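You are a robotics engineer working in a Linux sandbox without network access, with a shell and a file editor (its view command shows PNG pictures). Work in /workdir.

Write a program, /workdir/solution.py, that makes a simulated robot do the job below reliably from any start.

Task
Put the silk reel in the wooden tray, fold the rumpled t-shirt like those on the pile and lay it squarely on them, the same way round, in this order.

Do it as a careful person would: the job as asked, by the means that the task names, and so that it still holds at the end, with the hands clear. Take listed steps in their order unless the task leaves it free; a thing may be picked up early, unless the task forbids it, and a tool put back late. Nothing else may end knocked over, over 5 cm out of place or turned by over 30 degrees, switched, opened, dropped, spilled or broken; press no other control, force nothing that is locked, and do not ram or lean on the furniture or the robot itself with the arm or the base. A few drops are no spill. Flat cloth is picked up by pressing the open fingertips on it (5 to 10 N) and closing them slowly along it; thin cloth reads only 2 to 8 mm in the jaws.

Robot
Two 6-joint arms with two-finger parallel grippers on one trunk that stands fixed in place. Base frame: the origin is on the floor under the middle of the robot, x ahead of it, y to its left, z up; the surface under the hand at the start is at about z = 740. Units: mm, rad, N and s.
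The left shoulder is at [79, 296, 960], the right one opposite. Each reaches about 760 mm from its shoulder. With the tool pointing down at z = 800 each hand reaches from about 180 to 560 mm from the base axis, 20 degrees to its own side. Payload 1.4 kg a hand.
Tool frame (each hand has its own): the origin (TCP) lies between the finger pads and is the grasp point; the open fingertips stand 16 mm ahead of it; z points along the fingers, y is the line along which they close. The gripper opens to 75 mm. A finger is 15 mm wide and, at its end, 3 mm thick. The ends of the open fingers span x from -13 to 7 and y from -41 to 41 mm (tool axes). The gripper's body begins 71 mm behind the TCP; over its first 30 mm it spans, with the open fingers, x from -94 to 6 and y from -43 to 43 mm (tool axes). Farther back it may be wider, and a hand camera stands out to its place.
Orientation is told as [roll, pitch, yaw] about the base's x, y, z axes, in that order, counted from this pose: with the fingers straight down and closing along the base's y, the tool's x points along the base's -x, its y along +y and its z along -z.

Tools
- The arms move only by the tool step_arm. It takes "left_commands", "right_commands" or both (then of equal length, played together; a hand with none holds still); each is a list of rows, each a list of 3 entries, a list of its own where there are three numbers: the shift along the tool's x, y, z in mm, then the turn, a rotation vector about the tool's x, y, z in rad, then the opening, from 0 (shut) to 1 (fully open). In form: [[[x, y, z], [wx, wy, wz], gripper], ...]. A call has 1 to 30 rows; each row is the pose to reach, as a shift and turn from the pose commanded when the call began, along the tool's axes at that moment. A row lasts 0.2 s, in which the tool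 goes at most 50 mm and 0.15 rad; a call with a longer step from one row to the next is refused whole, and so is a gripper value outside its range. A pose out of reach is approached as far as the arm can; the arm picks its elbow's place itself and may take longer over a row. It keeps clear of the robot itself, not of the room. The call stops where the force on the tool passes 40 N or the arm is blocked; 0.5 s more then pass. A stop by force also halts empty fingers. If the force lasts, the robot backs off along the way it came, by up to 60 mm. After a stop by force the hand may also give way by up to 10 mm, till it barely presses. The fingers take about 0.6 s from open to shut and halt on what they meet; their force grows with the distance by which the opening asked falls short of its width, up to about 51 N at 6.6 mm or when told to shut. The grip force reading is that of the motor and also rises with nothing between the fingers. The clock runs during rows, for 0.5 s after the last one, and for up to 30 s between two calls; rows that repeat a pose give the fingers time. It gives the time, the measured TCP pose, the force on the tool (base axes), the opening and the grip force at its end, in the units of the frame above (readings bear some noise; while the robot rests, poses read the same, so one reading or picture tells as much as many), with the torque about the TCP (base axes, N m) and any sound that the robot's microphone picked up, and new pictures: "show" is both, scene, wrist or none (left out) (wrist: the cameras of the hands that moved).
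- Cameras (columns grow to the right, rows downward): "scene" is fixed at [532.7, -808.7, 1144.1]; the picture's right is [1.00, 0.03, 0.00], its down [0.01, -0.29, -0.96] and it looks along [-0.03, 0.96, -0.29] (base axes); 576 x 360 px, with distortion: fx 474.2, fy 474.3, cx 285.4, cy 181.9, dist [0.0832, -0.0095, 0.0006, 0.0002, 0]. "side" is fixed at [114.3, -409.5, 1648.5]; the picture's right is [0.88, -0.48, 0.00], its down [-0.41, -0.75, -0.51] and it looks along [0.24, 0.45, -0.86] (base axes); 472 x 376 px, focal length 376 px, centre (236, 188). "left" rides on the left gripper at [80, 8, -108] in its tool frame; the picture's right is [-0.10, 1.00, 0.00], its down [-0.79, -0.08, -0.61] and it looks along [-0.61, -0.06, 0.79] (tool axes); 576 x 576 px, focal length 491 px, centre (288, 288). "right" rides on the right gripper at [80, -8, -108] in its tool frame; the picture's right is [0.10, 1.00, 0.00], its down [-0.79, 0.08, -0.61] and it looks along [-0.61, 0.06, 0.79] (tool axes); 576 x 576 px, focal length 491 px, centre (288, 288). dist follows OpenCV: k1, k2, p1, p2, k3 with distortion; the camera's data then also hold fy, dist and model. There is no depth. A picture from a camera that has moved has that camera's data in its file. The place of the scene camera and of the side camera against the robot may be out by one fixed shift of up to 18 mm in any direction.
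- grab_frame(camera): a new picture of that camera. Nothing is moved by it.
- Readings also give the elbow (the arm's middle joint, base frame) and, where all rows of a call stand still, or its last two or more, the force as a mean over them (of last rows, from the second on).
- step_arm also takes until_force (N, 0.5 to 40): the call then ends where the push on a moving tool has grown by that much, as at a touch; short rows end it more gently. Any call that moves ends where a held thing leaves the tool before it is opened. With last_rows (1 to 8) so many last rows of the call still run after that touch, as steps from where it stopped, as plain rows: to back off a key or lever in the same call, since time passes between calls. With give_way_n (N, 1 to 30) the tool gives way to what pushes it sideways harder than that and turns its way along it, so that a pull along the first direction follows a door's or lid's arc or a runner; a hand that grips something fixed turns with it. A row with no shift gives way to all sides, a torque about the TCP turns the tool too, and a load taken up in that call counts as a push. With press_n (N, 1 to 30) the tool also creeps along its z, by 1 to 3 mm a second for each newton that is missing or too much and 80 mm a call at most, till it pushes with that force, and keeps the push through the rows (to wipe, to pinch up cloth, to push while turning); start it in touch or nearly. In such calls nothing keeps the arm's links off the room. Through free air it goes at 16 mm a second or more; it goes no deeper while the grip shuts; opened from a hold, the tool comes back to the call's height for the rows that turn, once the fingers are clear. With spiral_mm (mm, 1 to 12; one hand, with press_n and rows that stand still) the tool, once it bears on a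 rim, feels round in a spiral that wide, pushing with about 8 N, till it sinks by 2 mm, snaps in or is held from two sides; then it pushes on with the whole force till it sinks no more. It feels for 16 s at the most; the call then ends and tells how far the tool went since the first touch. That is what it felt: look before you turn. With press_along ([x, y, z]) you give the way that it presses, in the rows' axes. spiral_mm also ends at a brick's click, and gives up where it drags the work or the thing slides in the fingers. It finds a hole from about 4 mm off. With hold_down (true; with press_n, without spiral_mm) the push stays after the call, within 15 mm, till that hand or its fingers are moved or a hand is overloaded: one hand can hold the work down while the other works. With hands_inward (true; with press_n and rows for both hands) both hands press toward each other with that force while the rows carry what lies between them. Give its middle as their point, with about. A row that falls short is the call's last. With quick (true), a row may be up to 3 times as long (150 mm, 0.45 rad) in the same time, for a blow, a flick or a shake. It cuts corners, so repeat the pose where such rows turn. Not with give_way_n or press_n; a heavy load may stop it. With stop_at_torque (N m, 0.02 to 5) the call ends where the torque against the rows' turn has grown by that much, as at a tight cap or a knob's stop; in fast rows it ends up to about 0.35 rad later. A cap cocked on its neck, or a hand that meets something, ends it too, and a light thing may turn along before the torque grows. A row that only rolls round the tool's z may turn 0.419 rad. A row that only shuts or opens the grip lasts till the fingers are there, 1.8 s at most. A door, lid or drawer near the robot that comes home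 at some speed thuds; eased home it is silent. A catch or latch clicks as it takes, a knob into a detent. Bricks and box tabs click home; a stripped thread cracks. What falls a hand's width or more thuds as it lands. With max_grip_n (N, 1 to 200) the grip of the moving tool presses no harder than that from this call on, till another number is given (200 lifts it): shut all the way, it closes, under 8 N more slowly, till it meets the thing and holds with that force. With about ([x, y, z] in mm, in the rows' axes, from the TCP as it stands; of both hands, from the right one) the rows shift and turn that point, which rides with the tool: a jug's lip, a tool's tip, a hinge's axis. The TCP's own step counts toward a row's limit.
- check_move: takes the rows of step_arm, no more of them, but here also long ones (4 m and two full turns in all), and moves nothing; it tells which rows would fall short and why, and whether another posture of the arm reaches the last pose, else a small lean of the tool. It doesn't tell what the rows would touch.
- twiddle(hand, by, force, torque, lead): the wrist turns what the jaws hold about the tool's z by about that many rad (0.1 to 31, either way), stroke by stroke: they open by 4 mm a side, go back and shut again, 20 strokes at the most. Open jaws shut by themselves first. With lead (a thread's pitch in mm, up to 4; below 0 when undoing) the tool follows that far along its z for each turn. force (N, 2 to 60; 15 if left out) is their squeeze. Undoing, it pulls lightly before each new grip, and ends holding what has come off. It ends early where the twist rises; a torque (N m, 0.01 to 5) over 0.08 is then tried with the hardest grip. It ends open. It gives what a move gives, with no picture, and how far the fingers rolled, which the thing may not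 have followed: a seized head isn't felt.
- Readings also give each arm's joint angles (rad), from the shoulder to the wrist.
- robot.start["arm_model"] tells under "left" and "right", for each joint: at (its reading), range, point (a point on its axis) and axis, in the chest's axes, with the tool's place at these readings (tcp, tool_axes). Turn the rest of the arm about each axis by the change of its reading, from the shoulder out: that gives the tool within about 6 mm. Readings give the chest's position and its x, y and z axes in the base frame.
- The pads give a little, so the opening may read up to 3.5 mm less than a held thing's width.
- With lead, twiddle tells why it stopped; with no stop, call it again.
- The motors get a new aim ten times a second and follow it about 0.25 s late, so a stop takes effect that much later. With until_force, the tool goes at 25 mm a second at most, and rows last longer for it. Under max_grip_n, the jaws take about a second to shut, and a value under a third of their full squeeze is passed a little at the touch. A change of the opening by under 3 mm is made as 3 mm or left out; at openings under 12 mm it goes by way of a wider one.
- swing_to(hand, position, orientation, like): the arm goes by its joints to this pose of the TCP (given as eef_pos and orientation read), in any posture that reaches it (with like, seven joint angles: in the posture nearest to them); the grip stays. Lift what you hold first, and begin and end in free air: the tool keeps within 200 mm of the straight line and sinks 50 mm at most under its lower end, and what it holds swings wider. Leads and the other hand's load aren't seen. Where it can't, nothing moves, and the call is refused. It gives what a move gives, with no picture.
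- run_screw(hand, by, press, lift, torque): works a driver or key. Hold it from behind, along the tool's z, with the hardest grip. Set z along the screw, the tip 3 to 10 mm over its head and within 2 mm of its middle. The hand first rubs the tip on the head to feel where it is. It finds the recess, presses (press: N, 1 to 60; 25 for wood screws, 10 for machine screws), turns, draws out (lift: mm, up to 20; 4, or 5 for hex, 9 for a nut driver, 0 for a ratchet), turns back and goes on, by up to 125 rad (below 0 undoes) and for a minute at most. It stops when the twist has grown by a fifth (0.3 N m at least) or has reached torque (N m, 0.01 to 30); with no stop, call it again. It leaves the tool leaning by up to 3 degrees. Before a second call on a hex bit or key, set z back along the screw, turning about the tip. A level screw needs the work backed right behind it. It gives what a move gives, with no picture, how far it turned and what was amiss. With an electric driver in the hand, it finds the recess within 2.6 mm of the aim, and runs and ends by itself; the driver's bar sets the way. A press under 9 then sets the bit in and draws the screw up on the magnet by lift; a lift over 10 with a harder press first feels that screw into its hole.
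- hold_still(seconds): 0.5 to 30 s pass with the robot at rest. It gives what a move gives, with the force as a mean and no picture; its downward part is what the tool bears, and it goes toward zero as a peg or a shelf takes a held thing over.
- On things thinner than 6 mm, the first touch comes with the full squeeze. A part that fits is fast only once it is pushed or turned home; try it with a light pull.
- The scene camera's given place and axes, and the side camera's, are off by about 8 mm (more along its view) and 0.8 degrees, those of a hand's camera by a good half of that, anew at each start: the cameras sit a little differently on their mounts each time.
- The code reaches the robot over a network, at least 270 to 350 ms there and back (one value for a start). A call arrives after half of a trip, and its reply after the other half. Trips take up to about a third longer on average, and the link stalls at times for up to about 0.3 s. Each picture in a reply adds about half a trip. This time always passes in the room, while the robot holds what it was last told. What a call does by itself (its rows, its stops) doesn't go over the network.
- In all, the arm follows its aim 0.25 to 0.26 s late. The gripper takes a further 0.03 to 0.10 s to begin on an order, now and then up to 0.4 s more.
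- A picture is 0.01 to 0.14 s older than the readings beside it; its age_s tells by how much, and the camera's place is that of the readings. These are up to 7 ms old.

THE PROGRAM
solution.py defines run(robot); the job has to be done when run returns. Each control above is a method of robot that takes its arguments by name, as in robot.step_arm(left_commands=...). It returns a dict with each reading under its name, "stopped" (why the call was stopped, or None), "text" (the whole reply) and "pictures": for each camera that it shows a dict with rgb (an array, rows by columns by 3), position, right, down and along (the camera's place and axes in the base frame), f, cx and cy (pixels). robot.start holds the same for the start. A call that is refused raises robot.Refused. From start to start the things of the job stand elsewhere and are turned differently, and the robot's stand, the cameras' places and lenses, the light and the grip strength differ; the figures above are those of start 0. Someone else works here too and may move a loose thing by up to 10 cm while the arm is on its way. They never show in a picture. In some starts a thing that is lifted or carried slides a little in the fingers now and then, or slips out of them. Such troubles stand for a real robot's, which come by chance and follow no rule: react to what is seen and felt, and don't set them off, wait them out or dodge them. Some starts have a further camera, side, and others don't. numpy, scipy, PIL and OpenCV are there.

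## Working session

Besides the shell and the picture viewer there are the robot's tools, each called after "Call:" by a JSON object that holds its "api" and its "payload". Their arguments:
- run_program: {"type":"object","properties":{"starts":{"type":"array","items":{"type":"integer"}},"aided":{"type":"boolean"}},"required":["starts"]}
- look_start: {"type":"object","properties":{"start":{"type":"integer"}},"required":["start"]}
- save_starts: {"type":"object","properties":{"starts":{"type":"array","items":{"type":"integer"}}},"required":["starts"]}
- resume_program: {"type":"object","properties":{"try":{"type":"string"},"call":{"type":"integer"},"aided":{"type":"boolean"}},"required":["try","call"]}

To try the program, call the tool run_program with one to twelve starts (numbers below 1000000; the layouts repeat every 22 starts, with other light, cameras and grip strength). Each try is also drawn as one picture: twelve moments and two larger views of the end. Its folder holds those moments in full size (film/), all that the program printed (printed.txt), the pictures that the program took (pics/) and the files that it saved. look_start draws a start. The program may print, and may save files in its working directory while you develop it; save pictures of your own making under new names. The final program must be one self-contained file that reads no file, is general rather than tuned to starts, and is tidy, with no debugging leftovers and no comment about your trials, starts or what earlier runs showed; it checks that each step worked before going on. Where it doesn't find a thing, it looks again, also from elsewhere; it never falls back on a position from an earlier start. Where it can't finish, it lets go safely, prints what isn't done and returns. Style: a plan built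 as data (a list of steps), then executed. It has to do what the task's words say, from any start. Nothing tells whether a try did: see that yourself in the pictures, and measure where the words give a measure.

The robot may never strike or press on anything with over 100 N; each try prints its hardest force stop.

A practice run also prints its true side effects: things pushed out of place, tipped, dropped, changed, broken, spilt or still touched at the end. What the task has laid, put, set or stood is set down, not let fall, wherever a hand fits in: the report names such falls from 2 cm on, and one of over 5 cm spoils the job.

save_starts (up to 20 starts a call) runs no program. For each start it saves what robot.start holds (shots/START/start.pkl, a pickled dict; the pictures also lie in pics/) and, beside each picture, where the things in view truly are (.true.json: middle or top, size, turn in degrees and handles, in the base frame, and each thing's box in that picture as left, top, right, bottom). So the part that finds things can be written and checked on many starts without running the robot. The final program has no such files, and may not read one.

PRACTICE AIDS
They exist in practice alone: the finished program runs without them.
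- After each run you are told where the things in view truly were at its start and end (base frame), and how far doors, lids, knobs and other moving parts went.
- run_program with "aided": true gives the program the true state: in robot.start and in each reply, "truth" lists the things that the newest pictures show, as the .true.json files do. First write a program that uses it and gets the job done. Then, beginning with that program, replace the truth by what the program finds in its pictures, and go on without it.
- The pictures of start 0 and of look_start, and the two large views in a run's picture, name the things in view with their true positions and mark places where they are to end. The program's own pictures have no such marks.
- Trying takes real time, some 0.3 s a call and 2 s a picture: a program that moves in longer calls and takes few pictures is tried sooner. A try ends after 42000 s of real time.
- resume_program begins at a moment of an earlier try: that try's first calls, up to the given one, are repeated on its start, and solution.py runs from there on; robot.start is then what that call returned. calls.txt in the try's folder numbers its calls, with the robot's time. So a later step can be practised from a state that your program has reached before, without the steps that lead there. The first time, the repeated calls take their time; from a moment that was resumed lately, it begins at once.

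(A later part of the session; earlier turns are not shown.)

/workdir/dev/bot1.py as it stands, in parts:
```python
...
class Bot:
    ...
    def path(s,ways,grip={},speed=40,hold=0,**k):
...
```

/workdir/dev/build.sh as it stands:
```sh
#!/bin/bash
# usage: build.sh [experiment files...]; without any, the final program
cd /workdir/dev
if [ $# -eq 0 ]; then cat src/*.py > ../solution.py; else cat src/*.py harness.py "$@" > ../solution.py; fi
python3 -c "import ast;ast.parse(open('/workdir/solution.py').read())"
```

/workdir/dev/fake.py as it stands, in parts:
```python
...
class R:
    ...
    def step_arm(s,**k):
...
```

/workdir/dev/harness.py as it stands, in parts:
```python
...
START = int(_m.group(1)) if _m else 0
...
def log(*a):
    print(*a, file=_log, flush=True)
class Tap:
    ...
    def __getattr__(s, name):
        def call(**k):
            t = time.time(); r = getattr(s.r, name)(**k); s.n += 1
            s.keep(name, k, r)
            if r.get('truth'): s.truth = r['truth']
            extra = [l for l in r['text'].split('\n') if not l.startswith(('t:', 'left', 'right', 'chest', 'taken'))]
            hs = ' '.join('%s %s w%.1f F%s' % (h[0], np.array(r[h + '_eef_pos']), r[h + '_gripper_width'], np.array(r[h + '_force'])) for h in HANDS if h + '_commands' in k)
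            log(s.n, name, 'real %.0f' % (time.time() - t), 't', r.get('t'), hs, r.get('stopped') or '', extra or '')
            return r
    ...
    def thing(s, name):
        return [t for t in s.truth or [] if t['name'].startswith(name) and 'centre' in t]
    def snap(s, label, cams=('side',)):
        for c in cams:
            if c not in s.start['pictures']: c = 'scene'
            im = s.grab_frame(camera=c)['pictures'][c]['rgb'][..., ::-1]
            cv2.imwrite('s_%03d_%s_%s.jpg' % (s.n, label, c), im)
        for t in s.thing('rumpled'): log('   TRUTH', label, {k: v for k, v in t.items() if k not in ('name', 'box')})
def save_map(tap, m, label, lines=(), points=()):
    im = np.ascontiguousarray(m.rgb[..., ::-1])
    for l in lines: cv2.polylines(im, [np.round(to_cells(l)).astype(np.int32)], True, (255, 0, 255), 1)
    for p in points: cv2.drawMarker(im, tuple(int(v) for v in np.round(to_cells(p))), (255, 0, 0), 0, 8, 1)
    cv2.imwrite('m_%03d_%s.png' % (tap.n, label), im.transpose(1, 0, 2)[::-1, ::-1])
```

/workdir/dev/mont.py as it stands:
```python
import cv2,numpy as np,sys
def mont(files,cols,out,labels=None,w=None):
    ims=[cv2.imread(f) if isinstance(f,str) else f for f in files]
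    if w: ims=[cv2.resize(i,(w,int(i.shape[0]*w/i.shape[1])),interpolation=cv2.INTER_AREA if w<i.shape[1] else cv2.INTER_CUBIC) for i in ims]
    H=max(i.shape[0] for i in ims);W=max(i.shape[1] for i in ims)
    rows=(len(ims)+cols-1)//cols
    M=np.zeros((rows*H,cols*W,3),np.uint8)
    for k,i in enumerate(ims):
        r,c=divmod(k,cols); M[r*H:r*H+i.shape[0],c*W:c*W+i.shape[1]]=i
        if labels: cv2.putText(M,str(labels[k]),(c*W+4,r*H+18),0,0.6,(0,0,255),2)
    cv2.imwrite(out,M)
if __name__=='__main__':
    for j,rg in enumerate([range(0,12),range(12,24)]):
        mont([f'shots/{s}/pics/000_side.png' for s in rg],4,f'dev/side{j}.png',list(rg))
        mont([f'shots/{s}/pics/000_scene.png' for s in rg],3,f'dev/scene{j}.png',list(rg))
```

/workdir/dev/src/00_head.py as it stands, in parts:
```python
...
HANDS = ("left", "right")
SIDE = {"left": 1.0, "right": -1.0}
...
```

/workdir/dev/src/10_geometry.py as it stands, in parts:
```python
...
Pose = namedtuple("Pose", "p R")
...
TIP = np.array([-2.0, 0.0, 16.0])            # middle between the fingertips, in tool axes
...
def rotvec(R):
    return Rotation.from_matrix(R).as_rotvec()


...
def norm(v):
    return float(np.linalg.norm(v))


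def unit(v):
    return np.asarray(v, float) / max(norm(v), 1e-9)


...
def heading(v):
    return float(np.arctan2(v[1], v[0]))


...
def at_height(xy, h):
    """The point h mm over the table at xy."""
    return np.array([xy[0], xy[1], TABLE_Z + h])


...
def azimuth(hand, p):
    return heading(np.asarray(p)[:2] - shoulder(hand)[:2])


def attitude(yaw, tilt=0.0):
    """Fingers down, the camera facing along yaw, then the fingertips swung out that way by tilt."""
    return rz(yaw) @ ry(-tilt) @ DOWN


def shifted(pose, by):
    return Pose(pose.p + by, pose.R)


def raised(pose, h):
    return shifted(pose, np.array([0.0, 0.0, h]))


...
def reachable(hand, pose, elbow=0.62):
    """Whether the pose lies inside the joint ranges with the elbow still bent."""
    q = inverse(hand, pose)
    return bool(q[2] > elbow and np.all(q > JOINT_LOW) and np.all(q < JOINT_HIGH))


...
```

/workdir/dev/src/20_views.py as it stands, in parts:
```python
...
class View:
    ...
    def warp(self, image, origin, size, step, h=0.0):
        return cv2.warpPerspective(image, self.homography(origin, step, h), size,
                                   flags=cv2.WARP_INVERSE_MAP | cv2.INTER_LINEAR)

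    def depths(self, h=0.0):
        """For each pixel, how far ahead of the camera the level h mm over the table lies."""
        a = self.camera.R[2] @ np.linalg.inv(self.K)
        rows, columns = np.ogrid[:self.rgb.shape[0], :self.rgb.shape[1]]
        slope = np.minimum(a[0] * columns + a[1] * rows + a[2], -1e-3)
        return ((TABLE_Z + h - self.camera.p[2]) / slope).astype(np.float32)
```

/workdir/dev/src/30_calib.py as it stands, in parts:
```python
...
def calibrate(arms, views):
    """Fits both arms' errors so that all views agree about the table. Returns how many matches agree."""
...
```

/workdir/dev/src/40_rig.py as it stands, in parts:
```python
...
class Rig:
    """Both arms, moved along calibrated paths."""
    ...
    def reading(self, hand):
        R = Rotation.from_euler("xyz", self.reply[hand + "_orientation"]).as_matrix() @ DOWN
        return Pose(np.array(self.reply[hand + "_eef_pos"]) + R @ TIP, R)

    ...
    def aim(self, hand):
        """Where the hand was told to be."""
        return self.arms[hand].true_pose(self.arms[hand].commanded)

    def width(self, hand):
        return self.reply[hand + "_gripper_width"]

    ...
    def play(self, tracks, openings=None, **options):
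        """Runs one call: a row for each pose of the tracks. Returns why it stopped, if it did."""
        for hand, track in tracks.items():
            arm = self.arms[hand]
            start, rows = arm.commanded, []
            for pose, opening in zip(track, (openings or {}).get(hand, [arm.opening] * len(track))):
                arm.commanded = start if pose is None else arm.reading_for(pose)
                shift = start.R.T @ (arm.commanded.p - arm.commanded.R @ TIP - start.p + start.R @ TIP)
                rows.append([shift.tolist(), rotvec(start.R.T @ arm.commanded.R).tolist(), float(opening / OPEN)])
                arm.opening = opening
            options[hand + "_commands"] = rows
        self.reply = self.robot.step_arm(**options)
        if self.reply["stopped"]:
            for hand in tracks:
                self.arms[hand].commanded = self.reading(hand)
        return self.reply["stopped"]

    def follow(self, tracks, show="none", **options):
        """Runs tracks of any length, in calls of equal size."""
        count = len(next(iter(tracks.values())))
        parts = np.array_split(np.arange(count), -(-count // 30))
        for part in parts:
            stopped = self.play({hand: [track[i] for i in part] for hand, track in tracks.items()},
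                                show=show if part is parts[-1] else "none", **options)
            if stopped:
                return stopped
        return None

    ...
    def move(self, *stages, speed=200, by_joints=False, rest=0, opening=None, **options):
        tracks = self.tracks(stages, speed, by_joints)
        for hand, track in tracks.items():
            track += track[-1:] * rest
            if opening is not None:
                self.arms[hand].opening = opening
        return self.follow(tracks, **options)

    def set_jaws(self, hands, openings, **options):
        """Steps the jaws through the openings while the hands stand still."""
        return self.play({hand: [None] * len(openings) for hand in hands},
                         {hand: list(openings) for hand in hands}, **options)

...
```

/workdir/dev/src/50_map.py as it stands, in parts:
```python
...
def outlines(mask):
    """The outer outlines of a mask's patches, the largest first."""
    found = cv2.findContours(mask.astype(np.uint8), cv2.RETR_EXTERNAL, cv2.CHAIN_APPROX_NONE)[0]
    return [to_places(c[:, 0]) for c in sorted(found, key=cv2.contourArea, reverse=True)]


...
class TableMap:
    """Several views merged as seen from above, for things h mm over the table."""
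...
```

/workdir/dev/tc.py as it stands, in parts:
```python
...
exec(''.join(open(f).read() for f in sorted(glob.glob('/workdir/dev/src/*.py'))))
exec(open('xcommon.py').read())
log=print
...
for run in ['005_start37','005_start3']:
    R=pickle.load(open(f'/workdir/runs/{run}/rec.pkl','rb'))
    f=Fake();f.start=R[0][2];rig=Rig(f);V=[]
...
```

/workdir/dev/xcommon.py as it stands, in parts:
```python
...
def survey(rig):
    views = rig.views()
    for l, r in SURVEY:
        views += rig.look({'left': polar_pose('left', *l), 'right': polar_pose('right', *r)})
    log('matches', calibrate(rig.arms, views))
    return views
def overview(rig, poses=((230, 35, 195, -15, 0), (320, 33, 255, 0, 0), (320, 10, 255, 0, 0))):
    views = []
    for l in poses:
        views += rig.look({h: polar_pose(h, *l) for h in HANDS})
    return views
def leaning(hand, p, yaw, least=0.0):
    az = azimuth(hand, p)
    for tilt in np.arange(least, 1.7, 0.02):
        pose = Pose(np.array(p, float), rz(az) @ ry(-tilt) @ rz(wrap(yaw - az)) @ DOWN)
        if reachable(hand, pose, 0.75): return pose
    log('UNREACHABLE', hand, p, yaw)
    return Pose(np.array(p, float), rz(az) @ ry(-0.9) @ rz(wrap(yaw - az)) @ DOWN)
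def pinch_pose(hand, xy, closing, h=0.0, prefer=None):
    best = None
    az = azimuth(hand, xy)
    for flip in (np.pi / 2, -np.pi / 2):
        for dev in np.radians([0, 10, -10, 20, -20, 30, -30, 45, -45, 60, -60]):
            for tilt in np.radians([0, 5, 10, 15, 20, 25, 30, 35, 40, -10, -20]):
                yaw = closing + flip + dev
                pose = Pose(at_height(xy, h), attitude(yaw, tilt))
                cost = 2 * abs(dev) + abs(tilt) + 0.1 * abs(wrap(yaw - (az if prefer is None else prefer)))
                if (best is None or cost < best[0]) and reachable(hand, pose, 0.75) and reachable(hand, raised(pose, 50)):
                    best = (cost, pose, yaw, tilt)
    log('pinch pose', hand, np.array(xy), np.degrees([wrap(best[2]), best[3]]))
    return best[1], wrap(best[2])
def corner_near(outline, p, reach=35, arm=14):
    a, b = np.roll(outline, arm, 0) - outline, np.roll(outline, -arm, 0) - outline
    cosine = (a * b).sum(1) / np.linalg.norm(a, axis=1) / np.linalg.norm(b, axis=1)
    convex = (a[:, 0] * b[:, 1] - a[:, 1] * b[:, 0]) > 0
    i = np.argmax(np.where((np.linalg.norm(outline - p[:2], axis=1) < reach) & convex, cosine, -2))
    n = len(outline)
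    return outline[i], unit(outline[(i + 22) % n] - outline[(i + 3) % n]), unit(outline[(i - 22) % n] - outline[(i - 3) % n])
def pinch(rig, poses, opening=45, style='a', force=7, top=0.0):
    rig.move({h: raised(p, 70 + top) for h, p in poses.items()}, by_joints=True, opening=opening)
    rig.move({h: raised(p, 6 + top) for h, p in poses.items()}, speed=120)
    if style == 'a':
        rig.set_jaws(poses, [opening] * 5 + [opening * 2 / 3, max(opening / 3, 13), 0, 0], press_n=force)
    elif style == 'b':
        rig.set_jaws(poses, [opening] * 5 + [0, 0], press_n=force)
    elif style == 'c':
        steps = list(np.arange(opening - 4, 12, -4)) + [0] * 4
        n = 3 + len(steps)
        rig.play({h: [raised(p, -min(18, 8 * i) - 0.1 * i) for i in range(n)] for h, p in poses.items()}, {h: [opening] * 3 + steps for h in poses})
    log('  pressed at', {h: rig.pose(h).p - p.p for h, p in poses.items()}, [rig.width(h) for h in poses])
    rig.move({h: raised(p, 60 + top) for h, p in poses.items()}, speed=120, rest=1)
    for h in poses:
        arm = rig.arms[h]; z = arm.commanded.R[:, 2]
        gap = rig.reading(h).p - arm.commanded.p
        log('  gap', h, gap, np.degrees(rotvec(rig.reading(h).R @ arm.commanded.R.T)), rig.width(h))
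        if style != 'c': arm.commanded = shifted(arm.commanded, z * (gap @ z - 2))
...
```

View /workdir/dev/t.png

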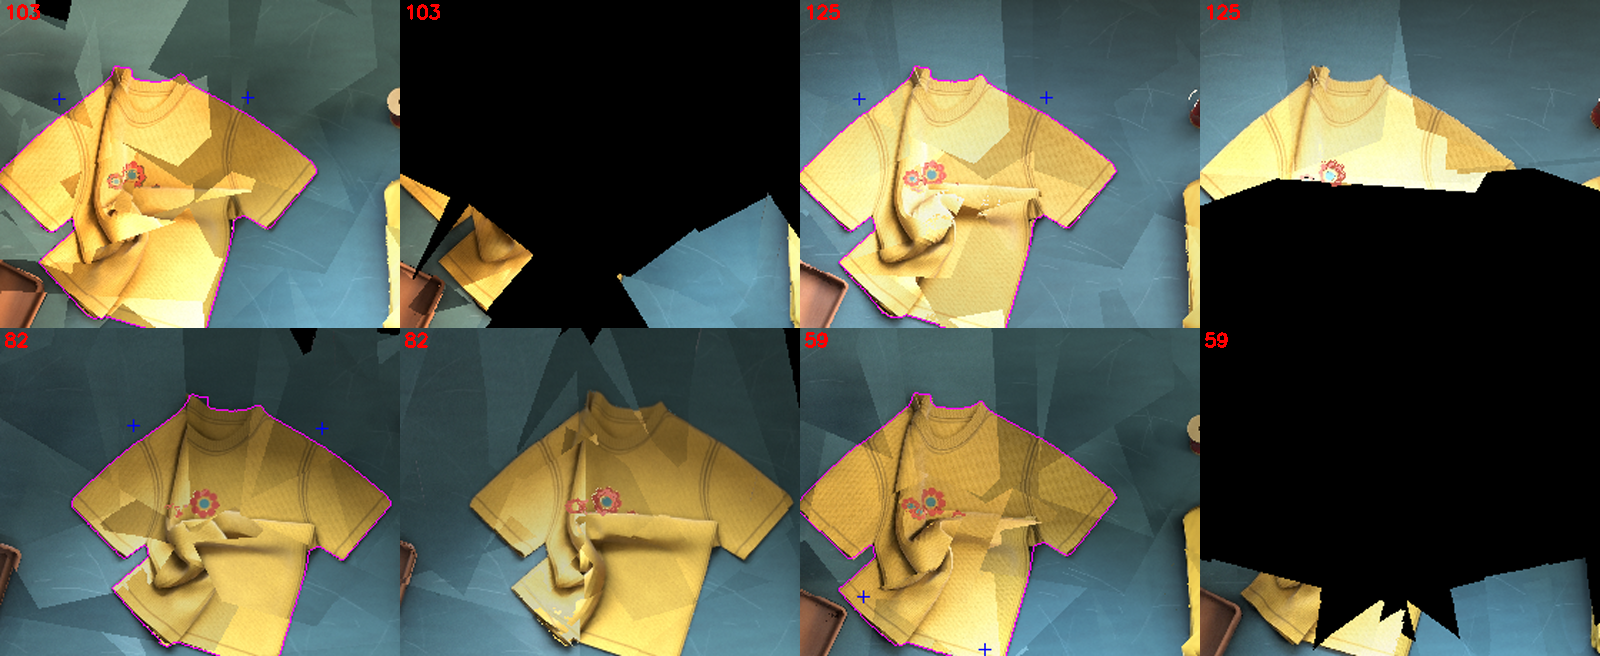

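View /workdir/runs/006_start103/film.png

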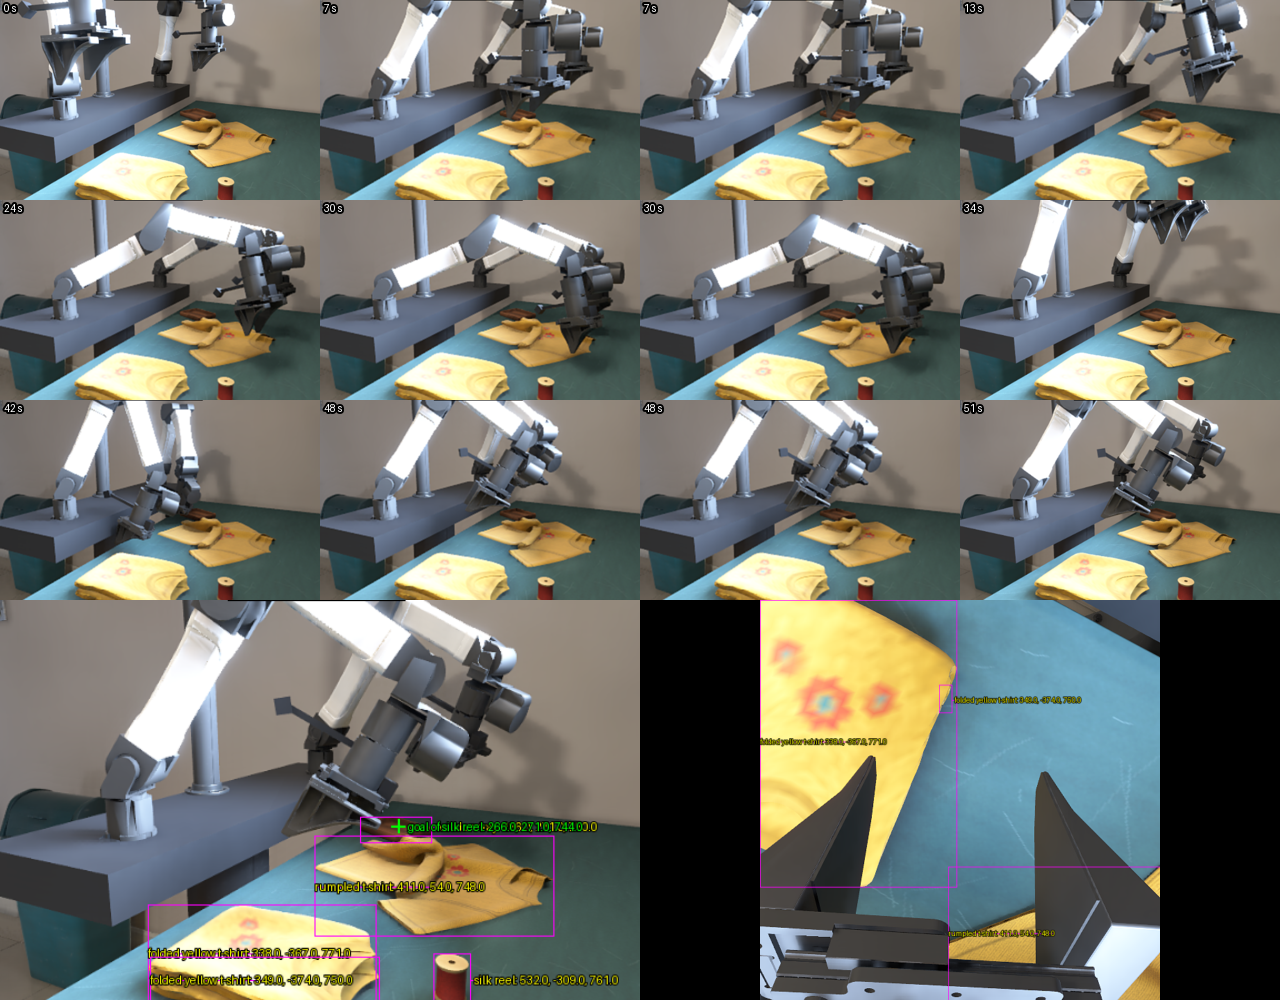

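```bash
cd /workdir/runs; cut -c1-250 006_start59/calls.txt | sed -n 8,24p; python3 - <<'E'
import pickle,numpy as np
np.set_printoptions(precision=2,suppress=True,linewidth=170)
def load(p):
    f=open(p,'rb');R=[]
    while True:
        try: R.append(pickle.load(f))
        except EOFError: return R
R=load('006_start59/rec.pkl')
print({k:v for k,v in R[10][2].items() if k not in('pictures','truth')})
print(len(R[10][1]['left_commands']),R[10][1]['left_commands'])
E
grep -v TRUTH 006_start59/log.txt | tail -14 | cut -c1-250;  grep -v TRUTH 006_start103/log.txt | tail -14 | cut -c1-250
```

```text
8 23.8 s step_arm
9 25.3 s step_arm
10 26.7 s step_arm
11 28.6 s step_arm
12 32.2 s step_arm
13 32.7 s grab_frame
14 33.3 s grab_frame
15 36.2 s step_arm
16 40.4 s step_arm
17 40.7 s grab_frame
18 42.3 s step_arm
19 43.8 s step_arm
20 45.5 s step_arm
21 47.1 s step_arm
22 48.6 s step_arm
23 49.5 s grab_frame
{'stopped': None, 't': 26.7, 'left_eef_pos': [320.2, 166.4, 757.1], 'left_orientation': [-0.029, -0.011, -0.899], 'left_force': [-1.6, 0.8, 8.7], 'left_moment': [-0.08, 0.04, -0.01], 'left_gripper_width': 42.0, 'left_gripper_force': 0.1, 'left_joint angles': [0.513, 0.567, 0.0, 2.066, 0.511, 1.539, -0.386], 'left_elbow': [201.1, 220.0, 1183.0], 'right_eef_pos': [251.4, -2.7, 759.4], 'right_orientation': [-0.021, -0.014, -0.396], 'right_force': [0.2, -0.2, 2.0], 'right_moment': [-0.02, 0.07, 0.05], 'right_gripper_width': 42.0, 'right_gripper_force': 0.1, 'right_joint angles': [0.888, 0.654, 0.0, 1.892, 0.613, 1.59, 1.285], 'right_elbow': [174.0, -160.1, 1169.0], 'right hand out of reach, approached as far as the arm can': "row 2 (row 2: the arm would meet the robot's body; short by 6.0 mm and 0.0 rad)", "left joints allow a turn about the tool's z of": [1.745, -2.618], "right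 joints allow a turn about the tool's z of": [0.698, 0.0], 'chest position': [-0.1, -0.1, 959.8], 'chest axes': [[1.0, 0.0, 0.0001], [0.0, 1.0, 0.0], [-0.0001, 0.0, 1.0]]}
14 [[[0.04816795128227412, 0.21252519351054583, 5.993065881454446], [2.223435720530102e-06, 5.3685345937223064e-06, -2.0824846092607986e-07], 0.56], [[0.11316343870400325, 0.49942829079146606, 14.083218743150157], [5.253497469305747e-06, 1.2684685586458395e-05, -4.920460511856575e-07], 0.56], [[0.17806141133521863, 0.7863500433284605, 22.172811371207402], [8.307528616053422e-06, 2.0058711290712256e-05, -7.780886332705079e-07], 0.56], [[0.1948625476247789, 0.8607436807897921, 24.270022089221715], [9.102038719975389e-06, 2.1977073508759734e-05, -8.525029767876044e-07], 0.5066666666666667], [[0.19566230423893738, 0.8642863220715057, 24.369888335774988], [9.139893577730114e-06, 2.2068474900177718e-05, -8.560484878748532e-07], 0.4533333333333333], [[0.19646203282922015, 0.8678289716835718, 24.469754497869562], [9.177750207238996e-06, 2.2159880569518905e-05, -8.595941648776107e-07], 0.4], [[0.1972617332682258, 0.8713716296792868, 24.56962057552266], [9.21560858988466e-06, 2.225129047190078e-05, -8.63140006170706e-07], 0.3466666666666667], [[0.19806140542829373, 0.8749142961123076, 24.669486568753303], [9.253468707323751e-06, 2.2342704562897236e-05, -8.66686009921913e-07], 0.29333333333333333], [[0.19886104918179212, 0.8784569710362048, 24.76935247757939], [9.29133054107471e-06, 2.2434122798015658e-05, -8.702321743833333e-07], 0.24], [[0.19966066440109637, 0.8819996545044277, 24.86921830201938], [9.329194072288948e-06, 2.252554513180993e-05, -8.737784978412432e-07], 0.18666666666666668], [[0.20046025095854517, 0.8855423465707957, 24.96908404209287], [9.367059282880073e-06, 2.2616971520356725e-05, -8.773249785445072e-07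], 0.0], [[0.201259808727232, 0.8890850472885045, 25.06894969781753], [9.404926154432106e-06, 2.270840191951173e-05, -8.808716148944041e-07], 0.0], [[0.20205933757903735, 0.8926277567112492, 25.16881526921364], [9.442794668382644e-06, 2.27998362841268e-05, -8.844184051305787e-07], 0.0], [[0.20285883738684257, 0.8961704748926593, 25.26868075629954], [9.48066480637064e-06, 2.289127457015928e-05, -8.879653473591676e-07], 0.0]]
  gap left [-5.2  1.4  4.1] [0.2 0.7 0.2] 0.0
  gap right [-2.  -5.5 10.1] [-0.3  0.7 -0.1] 0.0
12 step_arm real 3 t 32.2 l [ 366.9   93.3 1090.4] w0.0 F[-5.5  2.8 -5.1] r [ 366.5 -144.  1073.4] w0.0 F[-1.5 -1.1 -2.3]  
13 grab_frame real 1 t None   
14 grab_frame real 1 t None   
15 step_arm real 2 t 36.2 l [541.9 102.2 987.2] w0.0 F[-1.3 -0.3  0.6] r [ 535.6 -152.6  976.3] w0.0 F[ 0.  -0.3  1.1]  
16 step_arm real 3 t 40.4 l [178.8 160.1 868.5] w0.0 F[ 5.6 -2.9 -0.8] r [ 178.2 -190.3  859.1] w0.0 F[ 4.2  2.5 -1.6]  
17 grab_frame real 1 t None   
18 step_arm real 1 t 42.3 l [177.6 160.3 868.1] w30.0 F[ 0.4 -0.4 -0.3] r [ 178.1 -190.4  859.1] w30.0 F[ 2.2  1.4 -0.6]  
19 step_arm real 1 t 43.8 l [204.  144.4 926.6] w30.0 F[-1.4  0.7 -1. ] r [ 204.  -178.1  917.2] w30.0 F[-2.9 -0.4 -1.6]  
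20 step_arm real 2 t 45.5 l [212.  146.4 935.6] w74.8 F[-2.   0.2 -0.5] r [ 218.8 -175.7  931.7] w74.8 F[-2.9 -1.  -0.2]  
21 step_arm real 2 t 47.1 l [222.2 146.7 936.9] w74.8 F[-2.2  0.7 -1.2] r [ 230.  -173.3  932.2] w74.8 F[-3.  -0.7 -0.5]  
22 step_arm real 2 t 48.6 l [225.4 165.  939.1] w74.8 F[ 2.1 -2.7 -1.2] r [ 235.8 -203.8  935. ] w74.8 F[ 5.8  3.  -0.1]  
23 grab_frame real 1 t None   
  gap left [ -3.2  -0.9 -35.9] [ 0.   1.4 -0.4] 0.0
  gap right [ -0.2  -6.6 -36.3] [-0.5  1.4  0. ] 0.0
12 step_arm real 2 t 32.7 l [ 408.4   80.9 1088.7] w0.0 F[ 1.9  0.  -0.7] r [ 410.4 -137.8 1080.7] w0.0 F[ 0.   1.1 -1.7]  
13 grab_frame real 1 t None   
14 grab_frame real 1 t None   
15 step_arm real 2 t 36.5 l [ 621.7   88.9 1006.1] w0.0 F[-4.5  1.5  0. ] r [ 619.1 -146.7  990.3] w0.0 F[-5.4 -0.9 -0.6]  
16 step_arm real 3 t 41.6 l [163.9 153.9 772.9] w0.0 F[ 2.2 -1.  -1.7] r [ 164.4 -199.4  772.4] w0.0 F[ 2.  -0.3 -1.2]  
17 grab_frame real 1 t None   
18 step_arm real 1 t 43.3 l [163.3 153.7 772.6] w30.0 F[ 2.  -1.  -1.7] r [ 164.1 -199.   772.5] w30.0 F[ 1.6  0.7 -1.5]  
19 step_arm real 1 t 44.3 l [164.4 152.8 774.7] w30.0 F[ 1.1 -0.5 -2. ] r [ 169.5 -196.3  792. ] w30.0 F[ 0.6  0.  -1.8]  
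20 step_arm real 2 t 46.5 l [231.  211.5 892. ] w74.8 F[-0.4 -0.9 -1.1] r [ 237.2 -201.4  900.3] w74.8 F[-3.3 -0.2  0.2]  
21 step_arm real 2 t 48.1 l [294.  177.1 907.1] w74.8 F[-5.9  2.  -0.3] r [ 271.3 -183.6  904.4] w74.8 F[-3.1 -1.1  0.1]  
22 step_arm real 2 t 49.9 l [336.7 262.  914. ] w74.8 F[-4.7  0.6 -0.3] r [ 305.5 -249.1  903.7] w74.8 F[-2.3 -1.1  0.4]  
23 grab_frame real 1 t None   
```

```bash
cd /workdir/dev; cat > rec.py <<'E'
import glob,pickle,time,sys,os
exec(''.join(open(f).read() for f in sorted(glob.glob('/workdir/dev/src/[0-8]*.py'))))
np.set_printoptions(precision=2,suppress=True,linewidth=170)
from mont import mont
def load(run):
    f=open(f'/workdir/runs/{run}/rec.pkl','rb');R=[]
    while True:
        try: R.append(pickle.load(f))
        except EOFError: return R
def decoded(r):
    r=dict(r);r['pictures']={n:{**p,'rgb':cv2.imdecode(p['rgb'],1)} for n,p in r['pictures'].items()};return r
class Fake: pass
class Replay:
    def __init__(s,run,n=8):
        s.R=load(run);f=Fake();f.start=decoded(s.R[0][2]);s.rig=Rig(f)
        if os.path.exists(f'/workdir/runs/{run}/cal.pkl'):
            for h,(e,c) in pickle.load(open(f'/workdir/runs/{run}/cal.pkl','rb')).items(): s.rig.arms[h].errors,s.rig.arms[h].clear=e,c
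        else: calibrate(s.rig.arms,s.views(range(n)))
    def views(s,idx):
        V=[]
        for i in idx:
            if 'left_eef_pos' in s.R[i][2]: s.rig.reply=decoded(s.R[i][2]);V+=s.rig.views()
        return V
def ortho(views,x0,x1,y0,y1,step=1.0,h=2.0,grid=50):
    size=(int((x1-x0)/step),int((y1-y0)/step));acc=np.zeros(size[::-1]+(3,),'f4');W=np.zeros(size[::-1],'f4')
    for v in views:
        d=v.depths(h);w=cv2.distanceTransform(np.pad(v.arm.clear[1:-1,1:-1],1),cv2.DIST_L2,3).clip(0,40)/40*(300/d)**4
        w=v.warp(w.astype('f4'),(x0,y0),size,step,h)**2;acc+=v.warp(v.rgb,(x0,y0),size,step,h)*w[...,None];W+=w
    im=(acc/(W[...,None]+1e-12)).astype('u1')[...,::-1].transpose(1,0,2)[::-1,::-1].copy()
    if grid:
        for x in range(int(np.ceil(x0/grid)*grid),x1,grid):
            r=int((x1-x)/step)-1;im[r,::4]=255;cv2.putText(im,str(x),(2,r-2),0,.4,(255,255,255))
        for y in range(int(np.ceil(y0/grid)*grid),y1,grid):
            c=int((y1-y)/step)-1;im[::4,c]=255;cv2.putText(im,str(y),(c+2,12),0,.4,(255,255,255))
    return im
E
python3 -c "
from rec import *
r=Replay('006_start16');cv2.imwrite('t.png',ortho(r.views([19,20,21]),140,640,-330,220,.5))
import json
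for s in range(22):
    T=json.load(open(f'../shots/{s}/pics/000_side.true.json'))['things']
    t=[x for x in T if x['name'].startswith('rump')][0];tr=[x for x in T if 'tray' in x['name'] and 'centre' in x];p=[x for x in T if 'folded' in x['name']];re=[x for x in T if 'reel' in x['name']]
    c=np.array(t['own_corners'])[:,:2];print(s,'neck',t['neck'][:2],'ang %.0f'%np.degrees(heading(c[3]-c[2])-np.pi/2),'hem',c[0],c[1],'tray',tr and tr[0]['centre'][:2],tr and tr[0]['yaw'],'pile',p and max(p,key=lambda x:x['centre'][2])['centre'][:2],'reel',re and re[0]['centre'][:2])
"
```

```text
0 neck [547.0, 110.0] ang -2 hem [300. 270.] [173.  49.] tray [285.0, 405.0] -107.0 pile [338.0, -267.0] reel [666.0, -145.0]
1 neck [555.0, 227.0] ang 10 hem [281. 334.] [202.  91.] tray [288.0, 479.0] -112.0 pile [338.0, -217.0] reel [574.0, -149.0]
2 neck [559.0, 158.0] ang 1 hem [304. 306.] [188.  79.] tray [375.0, 512.0] -126.0 pile [338.0, -267.0] reel [514.0, -280.0]
3 neck [578.0, 77.0] ang 15 hem [295. 159.] [238. -90.] tray [260.0, 352.0] -127.0 pile [338.0, -367.0] reel [546.0, -187.0]
4 neck [593.0, 118.0] ang -1 hem [343. 274.] [220.  50.] tray [341.0, 524.0] -113.0 pile [338.0, -267.0] reel [546.0, -260.0]
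5 neck [568.0, 161.0] ang 1 hem [314. 311.] [197.  83.] tray [353.0, 463.0] -72.0 pile [338.0, -267.0] reel [602.0, -231.0]
6 neck [577.0, 181.0] ang 9 hem [305. 295.] [220.  55.] tray [370.0, 437.0] -100.0 pile [338.0, -267.0] reel [617.0, -86.0]
7 neck [596.0, 141.0] ang -2 hem [351. 304.] [222.  84.] tray [265.0, 396.0] -50.0 pile [338.0, -267.0] reel [533.0, -244.0]
8 neck [573.0, 189.0] ang 7 hem [303. 308.] [214.  69.] tray [375.0, 476.0] -111.0 pile [338.0, -217.0] reel [541.0, -316.0]
9 neck [540.0, -35.0] ang -1 hem [290. 121.] [ 167. -103.] tray [340.0, 280.0] -100.0 pile [338.0, -417.0] reel [542.0, -431.0]
10 neck [577.0, 167.0] ang 9 hem [305. 280.] [221.  39.] tray [352.0, 465.0] -67.0 pile [338.0, -267.0] reel [544.0, -71.0]
11 neck [570.0, 223.0] ang 9 hem [297. 333.] [215.  91.] tray [365.0, 481.0] -117.0 pile [338.0, -217.0] reel [650.0, 27.0]
12 neck [579.0, 115.0] ang 12 hem [301. 213.] [230. -32.] tray [360.0, 470.0] -98.0 pile [338.0, -317.0] reel [583.0, -178.0]
13 neck [618.0, -55.0] ang -2 hem [372. 107.] [ 244. -115.] tray [361.0, 220.0] -62.0 pile [388.0, -467.0] reel [580.0, -335.0]
14 neck [622.0, 66.0] ang 1 hem [367. 214.] [251. -13.] tray [392.0, 457.0] -97.0 pile [338.0, -317.0] reel [536.0, -225.0]
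15 neck [586.0, 55.0] ang 1 hem [331. 202.] [216. -26.] tray [266.0, 271.0] -117.0 pile [338.0, -367.0] reel [532.0, -309.0]
16 neck [599.0, -46.0] ang 1 hem [344. 101.] [ 229. -127.] tray [349.0, 303.0] -107.0 pile [338.0, -417.0] reel [577.0, -325.0]
17 neck [632.0, 24.0] ang -8 hem [404. 210.] [254.   4.] tray [341.0, 375.0] -100.0 pile [388.0, -367.0] reel [583.0, -304.0]
18 neck [628.0, -20.0] ang 4 hem [366. 115.] [ 262. -118.] tray [355.0, 319.0] -92.0 pile [388.0, -417.0] reel [581.0, -379.0]
19 neck [607.0, 154.0] ang 1 hem [353. 304.] [236.  77.] tray [401.0, 534.0] -55.0 pile [388.0, -217.0] reel [572.0, -228.0]
20 neck [618.0, 7.0] ang 4 hem [357. 144.] [251. -89.] tray [333.0, 214.0] -97.0 pile [388.0, -417.0] reel [573.0, -294.0]
21 neck [665.0, -54.0] ang 10 hem [390.  54.] [ 310. -188.] tray [424.0, 320.0] -117.0 pile [388.0, -467.0] reel [589.0, -356.0]
```

View /workdir/dev/t.png

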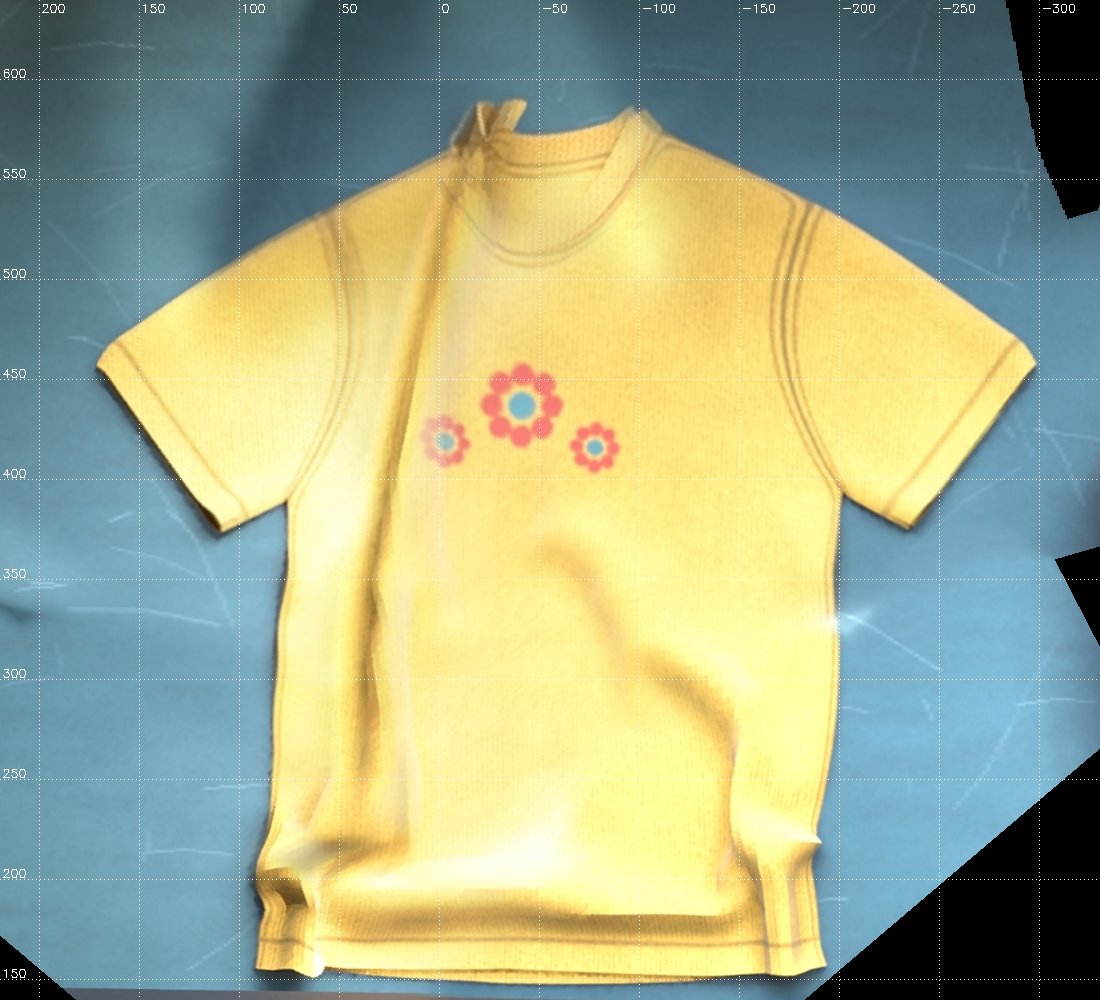

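```bash
cd /workdir/dev; python3 - <<'E'
s=open('src/40_rig.py').read()
old=s[s.index('        self.reply = self.robot.step_arm(**options)'):s.index('    def follow(')]
new='''        self.reply = self.robot.step_arm(**options)
        stopped = self.reply["stopped"] or next((key for key in self.reply if "out of reach" in key), None)
        if stopped:
            for hand in tracks:
                self.arms[hand].commanded = self.reading(hand)
        return stopped

'''
s=s.replace(old,new);open('src/40_rig.py','w').write(s)
s=open('harness.py').read()
s=s.replace("""            extra = [l for l in r['text'].split('\\n') if not l.startswith(('t:', 'left', 'right', 'chest', 'taken'))]
""","""            extra = {a: b for a, b in r.items() if not a.startswith(('left_', 'right_', 'chest', 'taken')) and 'allow a turn' not in a and a not in ('t', 'text', 'truth', 'pictures', 'stopped')}
""")
open('harness.py','w').write(s)
s=open('xcommon.py').read()
s=s.replace("""    log('matches', calibrate(rig.arms, views))
""","""    log('matches', calibrate(rig.arms, views))
    pickle.dump({h: (a.errors, a.clear) for h, a in rig.arms.items()}, open('cal.pkl', 'wb'))
""")
s=s[:s.index('def pinch(rig')]+'''def pinch(rig, poses, opening=40, force=7, top=0.0):
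    rig.move({h: raised(p, 70 + top) for h, p in poses.items()}, by_joints=True, opening=opening)
    rig.move({h: raised(p, 6 + top) for h, p in poses.items()}, speed=120)
    along = unit(np.mean([rig.arms[h].commanded.R[2] for h in poses], axis=0)) * -1
    rig.set_jaws(poses, [opening] * 6 + [0], press_n=force, press_along=along.tolist())
    log('  pressed at', {h: rig.pose(h).p - p.p for h, p in poses.items()}, [rig.width(h) for h in poses])
    rig.move({h: raised(p, 70 + top) for h, p in poses.items()}, speed=120, rest=1)
    for h in poses:
        arm = rig.arms[h]; z = arm.commanded.R @ along
        gap = rig.reading(h).p - arm.commanded.p
        log('  gap', h, gap, np.degrees(rotvec(rig.reading(h).R @ arm.commanded.R.T)), rig.width(h))
        arm.commanded = shifted(arm.commanded, z * (gap @ z - 2))
def release(rig, hands, opening=30, up=70):
    rig.set_jaws(hands, [opening])
    rig.move({h: raised(rig.aim(h), up) for h in hands}, speed=150)
def aimed(hand, p, yaw, tilt):
    for t in np.arange(tilt, 1.75, 0.02):
        pose = Pose(np.array(p, float), attitude(yaw, t))
        if reachable(hand, pose, 0.75): return pose
    return leaning(hand, p, yaw, tilt)
def walk(outline, p, step, length):
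    i = np.argmin(np.linalg.norm(outline - p, axis=1)); pts = outline[(i + step * np.arange(300)) % len(outline)]
    j = np.argmax(np.linalg.norm(pts - p, axis=1) >= length)
    return pts[j], unit(pts[j] - pts[max(j - 25, 0)])
'''
open('xcommon.py','w').write(s)
E
cat > exp5.py <<'E'
# shoulders: distance from sleeve tip, inward yaw at the hang, tilt at the hang
VARIANTS = {15: (188, 25, 60), 37: (188, 50, 80), 59: (188, 70, 85), 81: (140, 20, 60), 103: (100, 20, 60), 125: (60, 20, 60),
            16: (188, 25, 80), 38: (188, 50, 60), 60: (165, 0, 60)}
def sample(robot, rig):
    rng = np.random.default_rng(START); out = []; t0 = time.time()
    while time.time() - t0 < 280:
        c = np.array([rng.uniform(200, 600), rng.uniform(-150, 150), 740 + rng.choice([10, rng.uniform(10, 450)])])
        off = np.array([rng.uniform(-200, 200), rng.uniform(-100, 0), rng.choice([0, rng.uniform(-40, 40)])])
        near = rng.random() < 0.25
        tracks = {}
        for h in HANDS:
            for _ in range(60):
                p = c + SIDE[h] * off; p[2] = max(p[2], 745)
                R = attitude(azimuth(h, p) + rng.normal(0, 0.8), rng.choice([0, rng.uniform(-0.3, 1.4)]))
                tr = [Pose(p + [0, SIDE[h] * 230 * (1 - s), 0], R) for s in np.linspace(0, 1, 24)]
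                if near:
                    y = SIDE[h] * rng.uniform(120, 400); R = attitude(azimuth(h, [200, y]) + rng.normal(0, 0.6), rng.uniform(-0.4, 1.0))
                    tr = [Pose(np.array([380 - 250 * s, y, c[2]]), R) for s in np.linspace(0, 1, 24)]
                if all(reachable(h, t) for t in tr[::4] + tr[-1:]): tracks[h] = tr; break
            if near and tracks: break
        if len(tracks) < (1 if near else 2): continue
        k = {}
        for h, tr in tracks.items():
            s = rig.arms[h].commanded
            k[h + '_commands'] = [[(s.R.T @ (t.p - t.R @ TIP - s.p + s.R @ TIP)).tolist(), rotvec(s.R.T @ t.R).tolist(), 0.5] for t in tr]
        try: r = robot.check_move(**k)
        except robot.Refused as e: log('refused', e); continue
        out.append(({h: [tuple(t) for t in tr] for h, tr in tracks.items()}, {h: tuple(rig.arms[h].commanded) for h in HANDS}, r['text']))
    pickle.dump(out, open('samples.pkl', 'wb'))
def run(robot):
    if START not in VARIANTS: return sample(robot, Rig(robot))
    tap = Tap(robot); rig = Rig(tap); dist, inward, tilt = VARIANTS[START]; log(VARIANTS[START])
    T = tap.thing('rumpled')[0]; c = np.array(T['own_corners']); yc = {15: -30, 16: -50}[START % 22]
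    views = survey(rig); m = TableMap(views)
    out = min(outlines(m.cloth)[:2], key=lambda o: norm(o.mean(0) - T['centre'][:2]))
    poses = {}
    for h, k in (('left', 3), ('right', 2)):
        tipc, e1, e2 = corner_near(out, c[k])
        edge, along = walk(out, tipc, 1 if e1[0] > e2[0] else -1, dist)
        inside = np.array([along[1], -along[0]]) * SIDE[h]
        poses[h], _ = pinch_pose(h, edge + inside * 16, heading(along))
    span = 2 * (255 - dist * 0.84) - 45
    save_map(tap, m, 'start', [out], [p.p for p in poses.values()])
    pinch(rig, poses, 36)
    def bar(x, hh, inw, t, y=yc, s=span):
        return {h: aimed(h, at_height([x, y + SIDE[h] * s / 2], hh), -SIDE[h] * np.radians(inw), np.radians(t)) for h in HANDS}
    mid = (poses['left'].p + poses['right'].p) / 2
    rig.move(bar(mid[0] - 20, 150, 0, 30, mid[1]), bar(480, 300, inward * .7, tilt * .8), bar(500, 460, inward, tilt), rest=3); tap.snap('hang', ('side', 'scene'))
    rig.move(bar(640, 440, min(inward, 50), tilt), rest=2)
    rig.move(bar(640, 390, min(inward, 50), tilt), bar(580, 340, inward, tilt), bar(440, 210, inward, tilt * .6), bar(320, 90, inward * .8, 20), bar(245, 35, inward * .6, 0), bar(225, 8, inward * .5, 0), speed=150)
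    tap.snap('down')
    release(rig, HANDS)
    views = overview(rig, ((230, 35, 195, -15, 0), (320, 33, 255, 0, 0), (320, 10, 255, 0, 0), (480, 20, 180, 15, 0)))
    save_map(tap, TableMap(views), 'end'); tap.snap('end')
E
./build.sh xcommon.py exp5.py; for s in 15 37 59 81 125 38; do python3 fake.py $s; grep -E "pinch pose|UNREACH" /tmp/dry_start$s/log.txt; done
```

```text
pinch pose left [560.6  83. ] [-135.8  -10. ]
pinch pose right [528.  -14.2] [150.8 -10. ]
pinch pose left [560.6  83. ] [-135.8  -10. ]
pinch pose right [528.  -14.2] [150.8 -10. ]
pinch pose left [560.6  83. ] [-135.8  -10. ]
pinch pose right [528.  -14.2] [150.8 -10. ]
pinch pose left [519.2 116.4] [36.9  0. ]
pinch pose right [504.3 -55.8] [-31.   5.]
pinch pose left [477.4 175.4] [65.6  0. ]
pinch pose right [ 461.5 -122.1] [-38.4   0. ]
pinch pose left [569.3  -1.7] [17.2 35. ]
pinch pose right [ 562.  -134.2] [-29.2  15. ]
```

```bash
cd /workdir/dev; sed -i 's/+ 0.1 \* abs(wrap(yaw - (az/+ 0.4 * abs(wrap(yaw - (az/' xcommon.py; python3 - <<'E'
from rec import *
exec(open('xcommon.py').read());log=print
for run in ('006_start15','006_start16'):
    r=Replay(run);m=TableMap(r.views(range(8)));T=[t for t in r.R[0][2]['truth'] if t['name'].startswith('rump')][0];c=np.array(T['own_corners'])
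    out = min(outlines(m.cloth)[:2], key=lambda o: norm(o.mean(0) - T['centre'][:2]))
    for dist in (188,140,60):
      for h, k in (('left', 3), ('right', 2)):
        tipc, e1, e2 = corner_near(out, c[k])
        edge, along = walk(out, tipc, 1 if e1[0] > e2[0] else -1, dist)
        inside = np.array([along[1], -along[0]]) * SIDE[h]
        print(edge,inside,end=' ');pinch_pose(h, edge + inside * 16, heading(along))
E
./build.sh xcommon.py exp5.py
```

```text
[576. 124.] [-0.8  -0.61] pinch pose left [563.26 114.32] [37.23 20.  ]
[570. -28.] [-0.89  0.46] pinch pose right [555.8  -20.62] [-27.47  35.  ]
[546. 162.] [-0.77 -0.64] pinch pose left [533.75 151.71] [40.03  5.  ]
[548. -70.] [-0.84  0.54] pinch pose right [534.52 -61.38] [-32.62  20.  ]
[496. 222.] [-0.67 -0.74] pinch pose left [485.21 210.18] [47.6  0. ]
[ 502. -138.] [-0.72  0.69] pinch pose right [ 490.43 -126.95] [-43.67   0.  ]
[576.  16.] [-0.81 -0.58] pinch pose left [563.02   6.65] [25.75 40.  ]
[ 566. -138.] [-0.87  0.49] pinch pose right [ 552.04 -130.18] [-29.25  15.  ]
[546.  54.] [-0.8  -0.61] pinch pose left [533.26  44.32] [37.23 25.  ]
[ 542. -180.] [-0.83  0.56] pinch pose right [ 528.77 -171.  ] [-34.22   0.  ]
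[498. 116.] [-0.67 -0.74] pinch pose left [487.21 104.18] [47.6  0. ]
[ 496. -246.] [-0.71  0.71] pinch pose right [ 484.69 -234.69] [-45.   0.]
```

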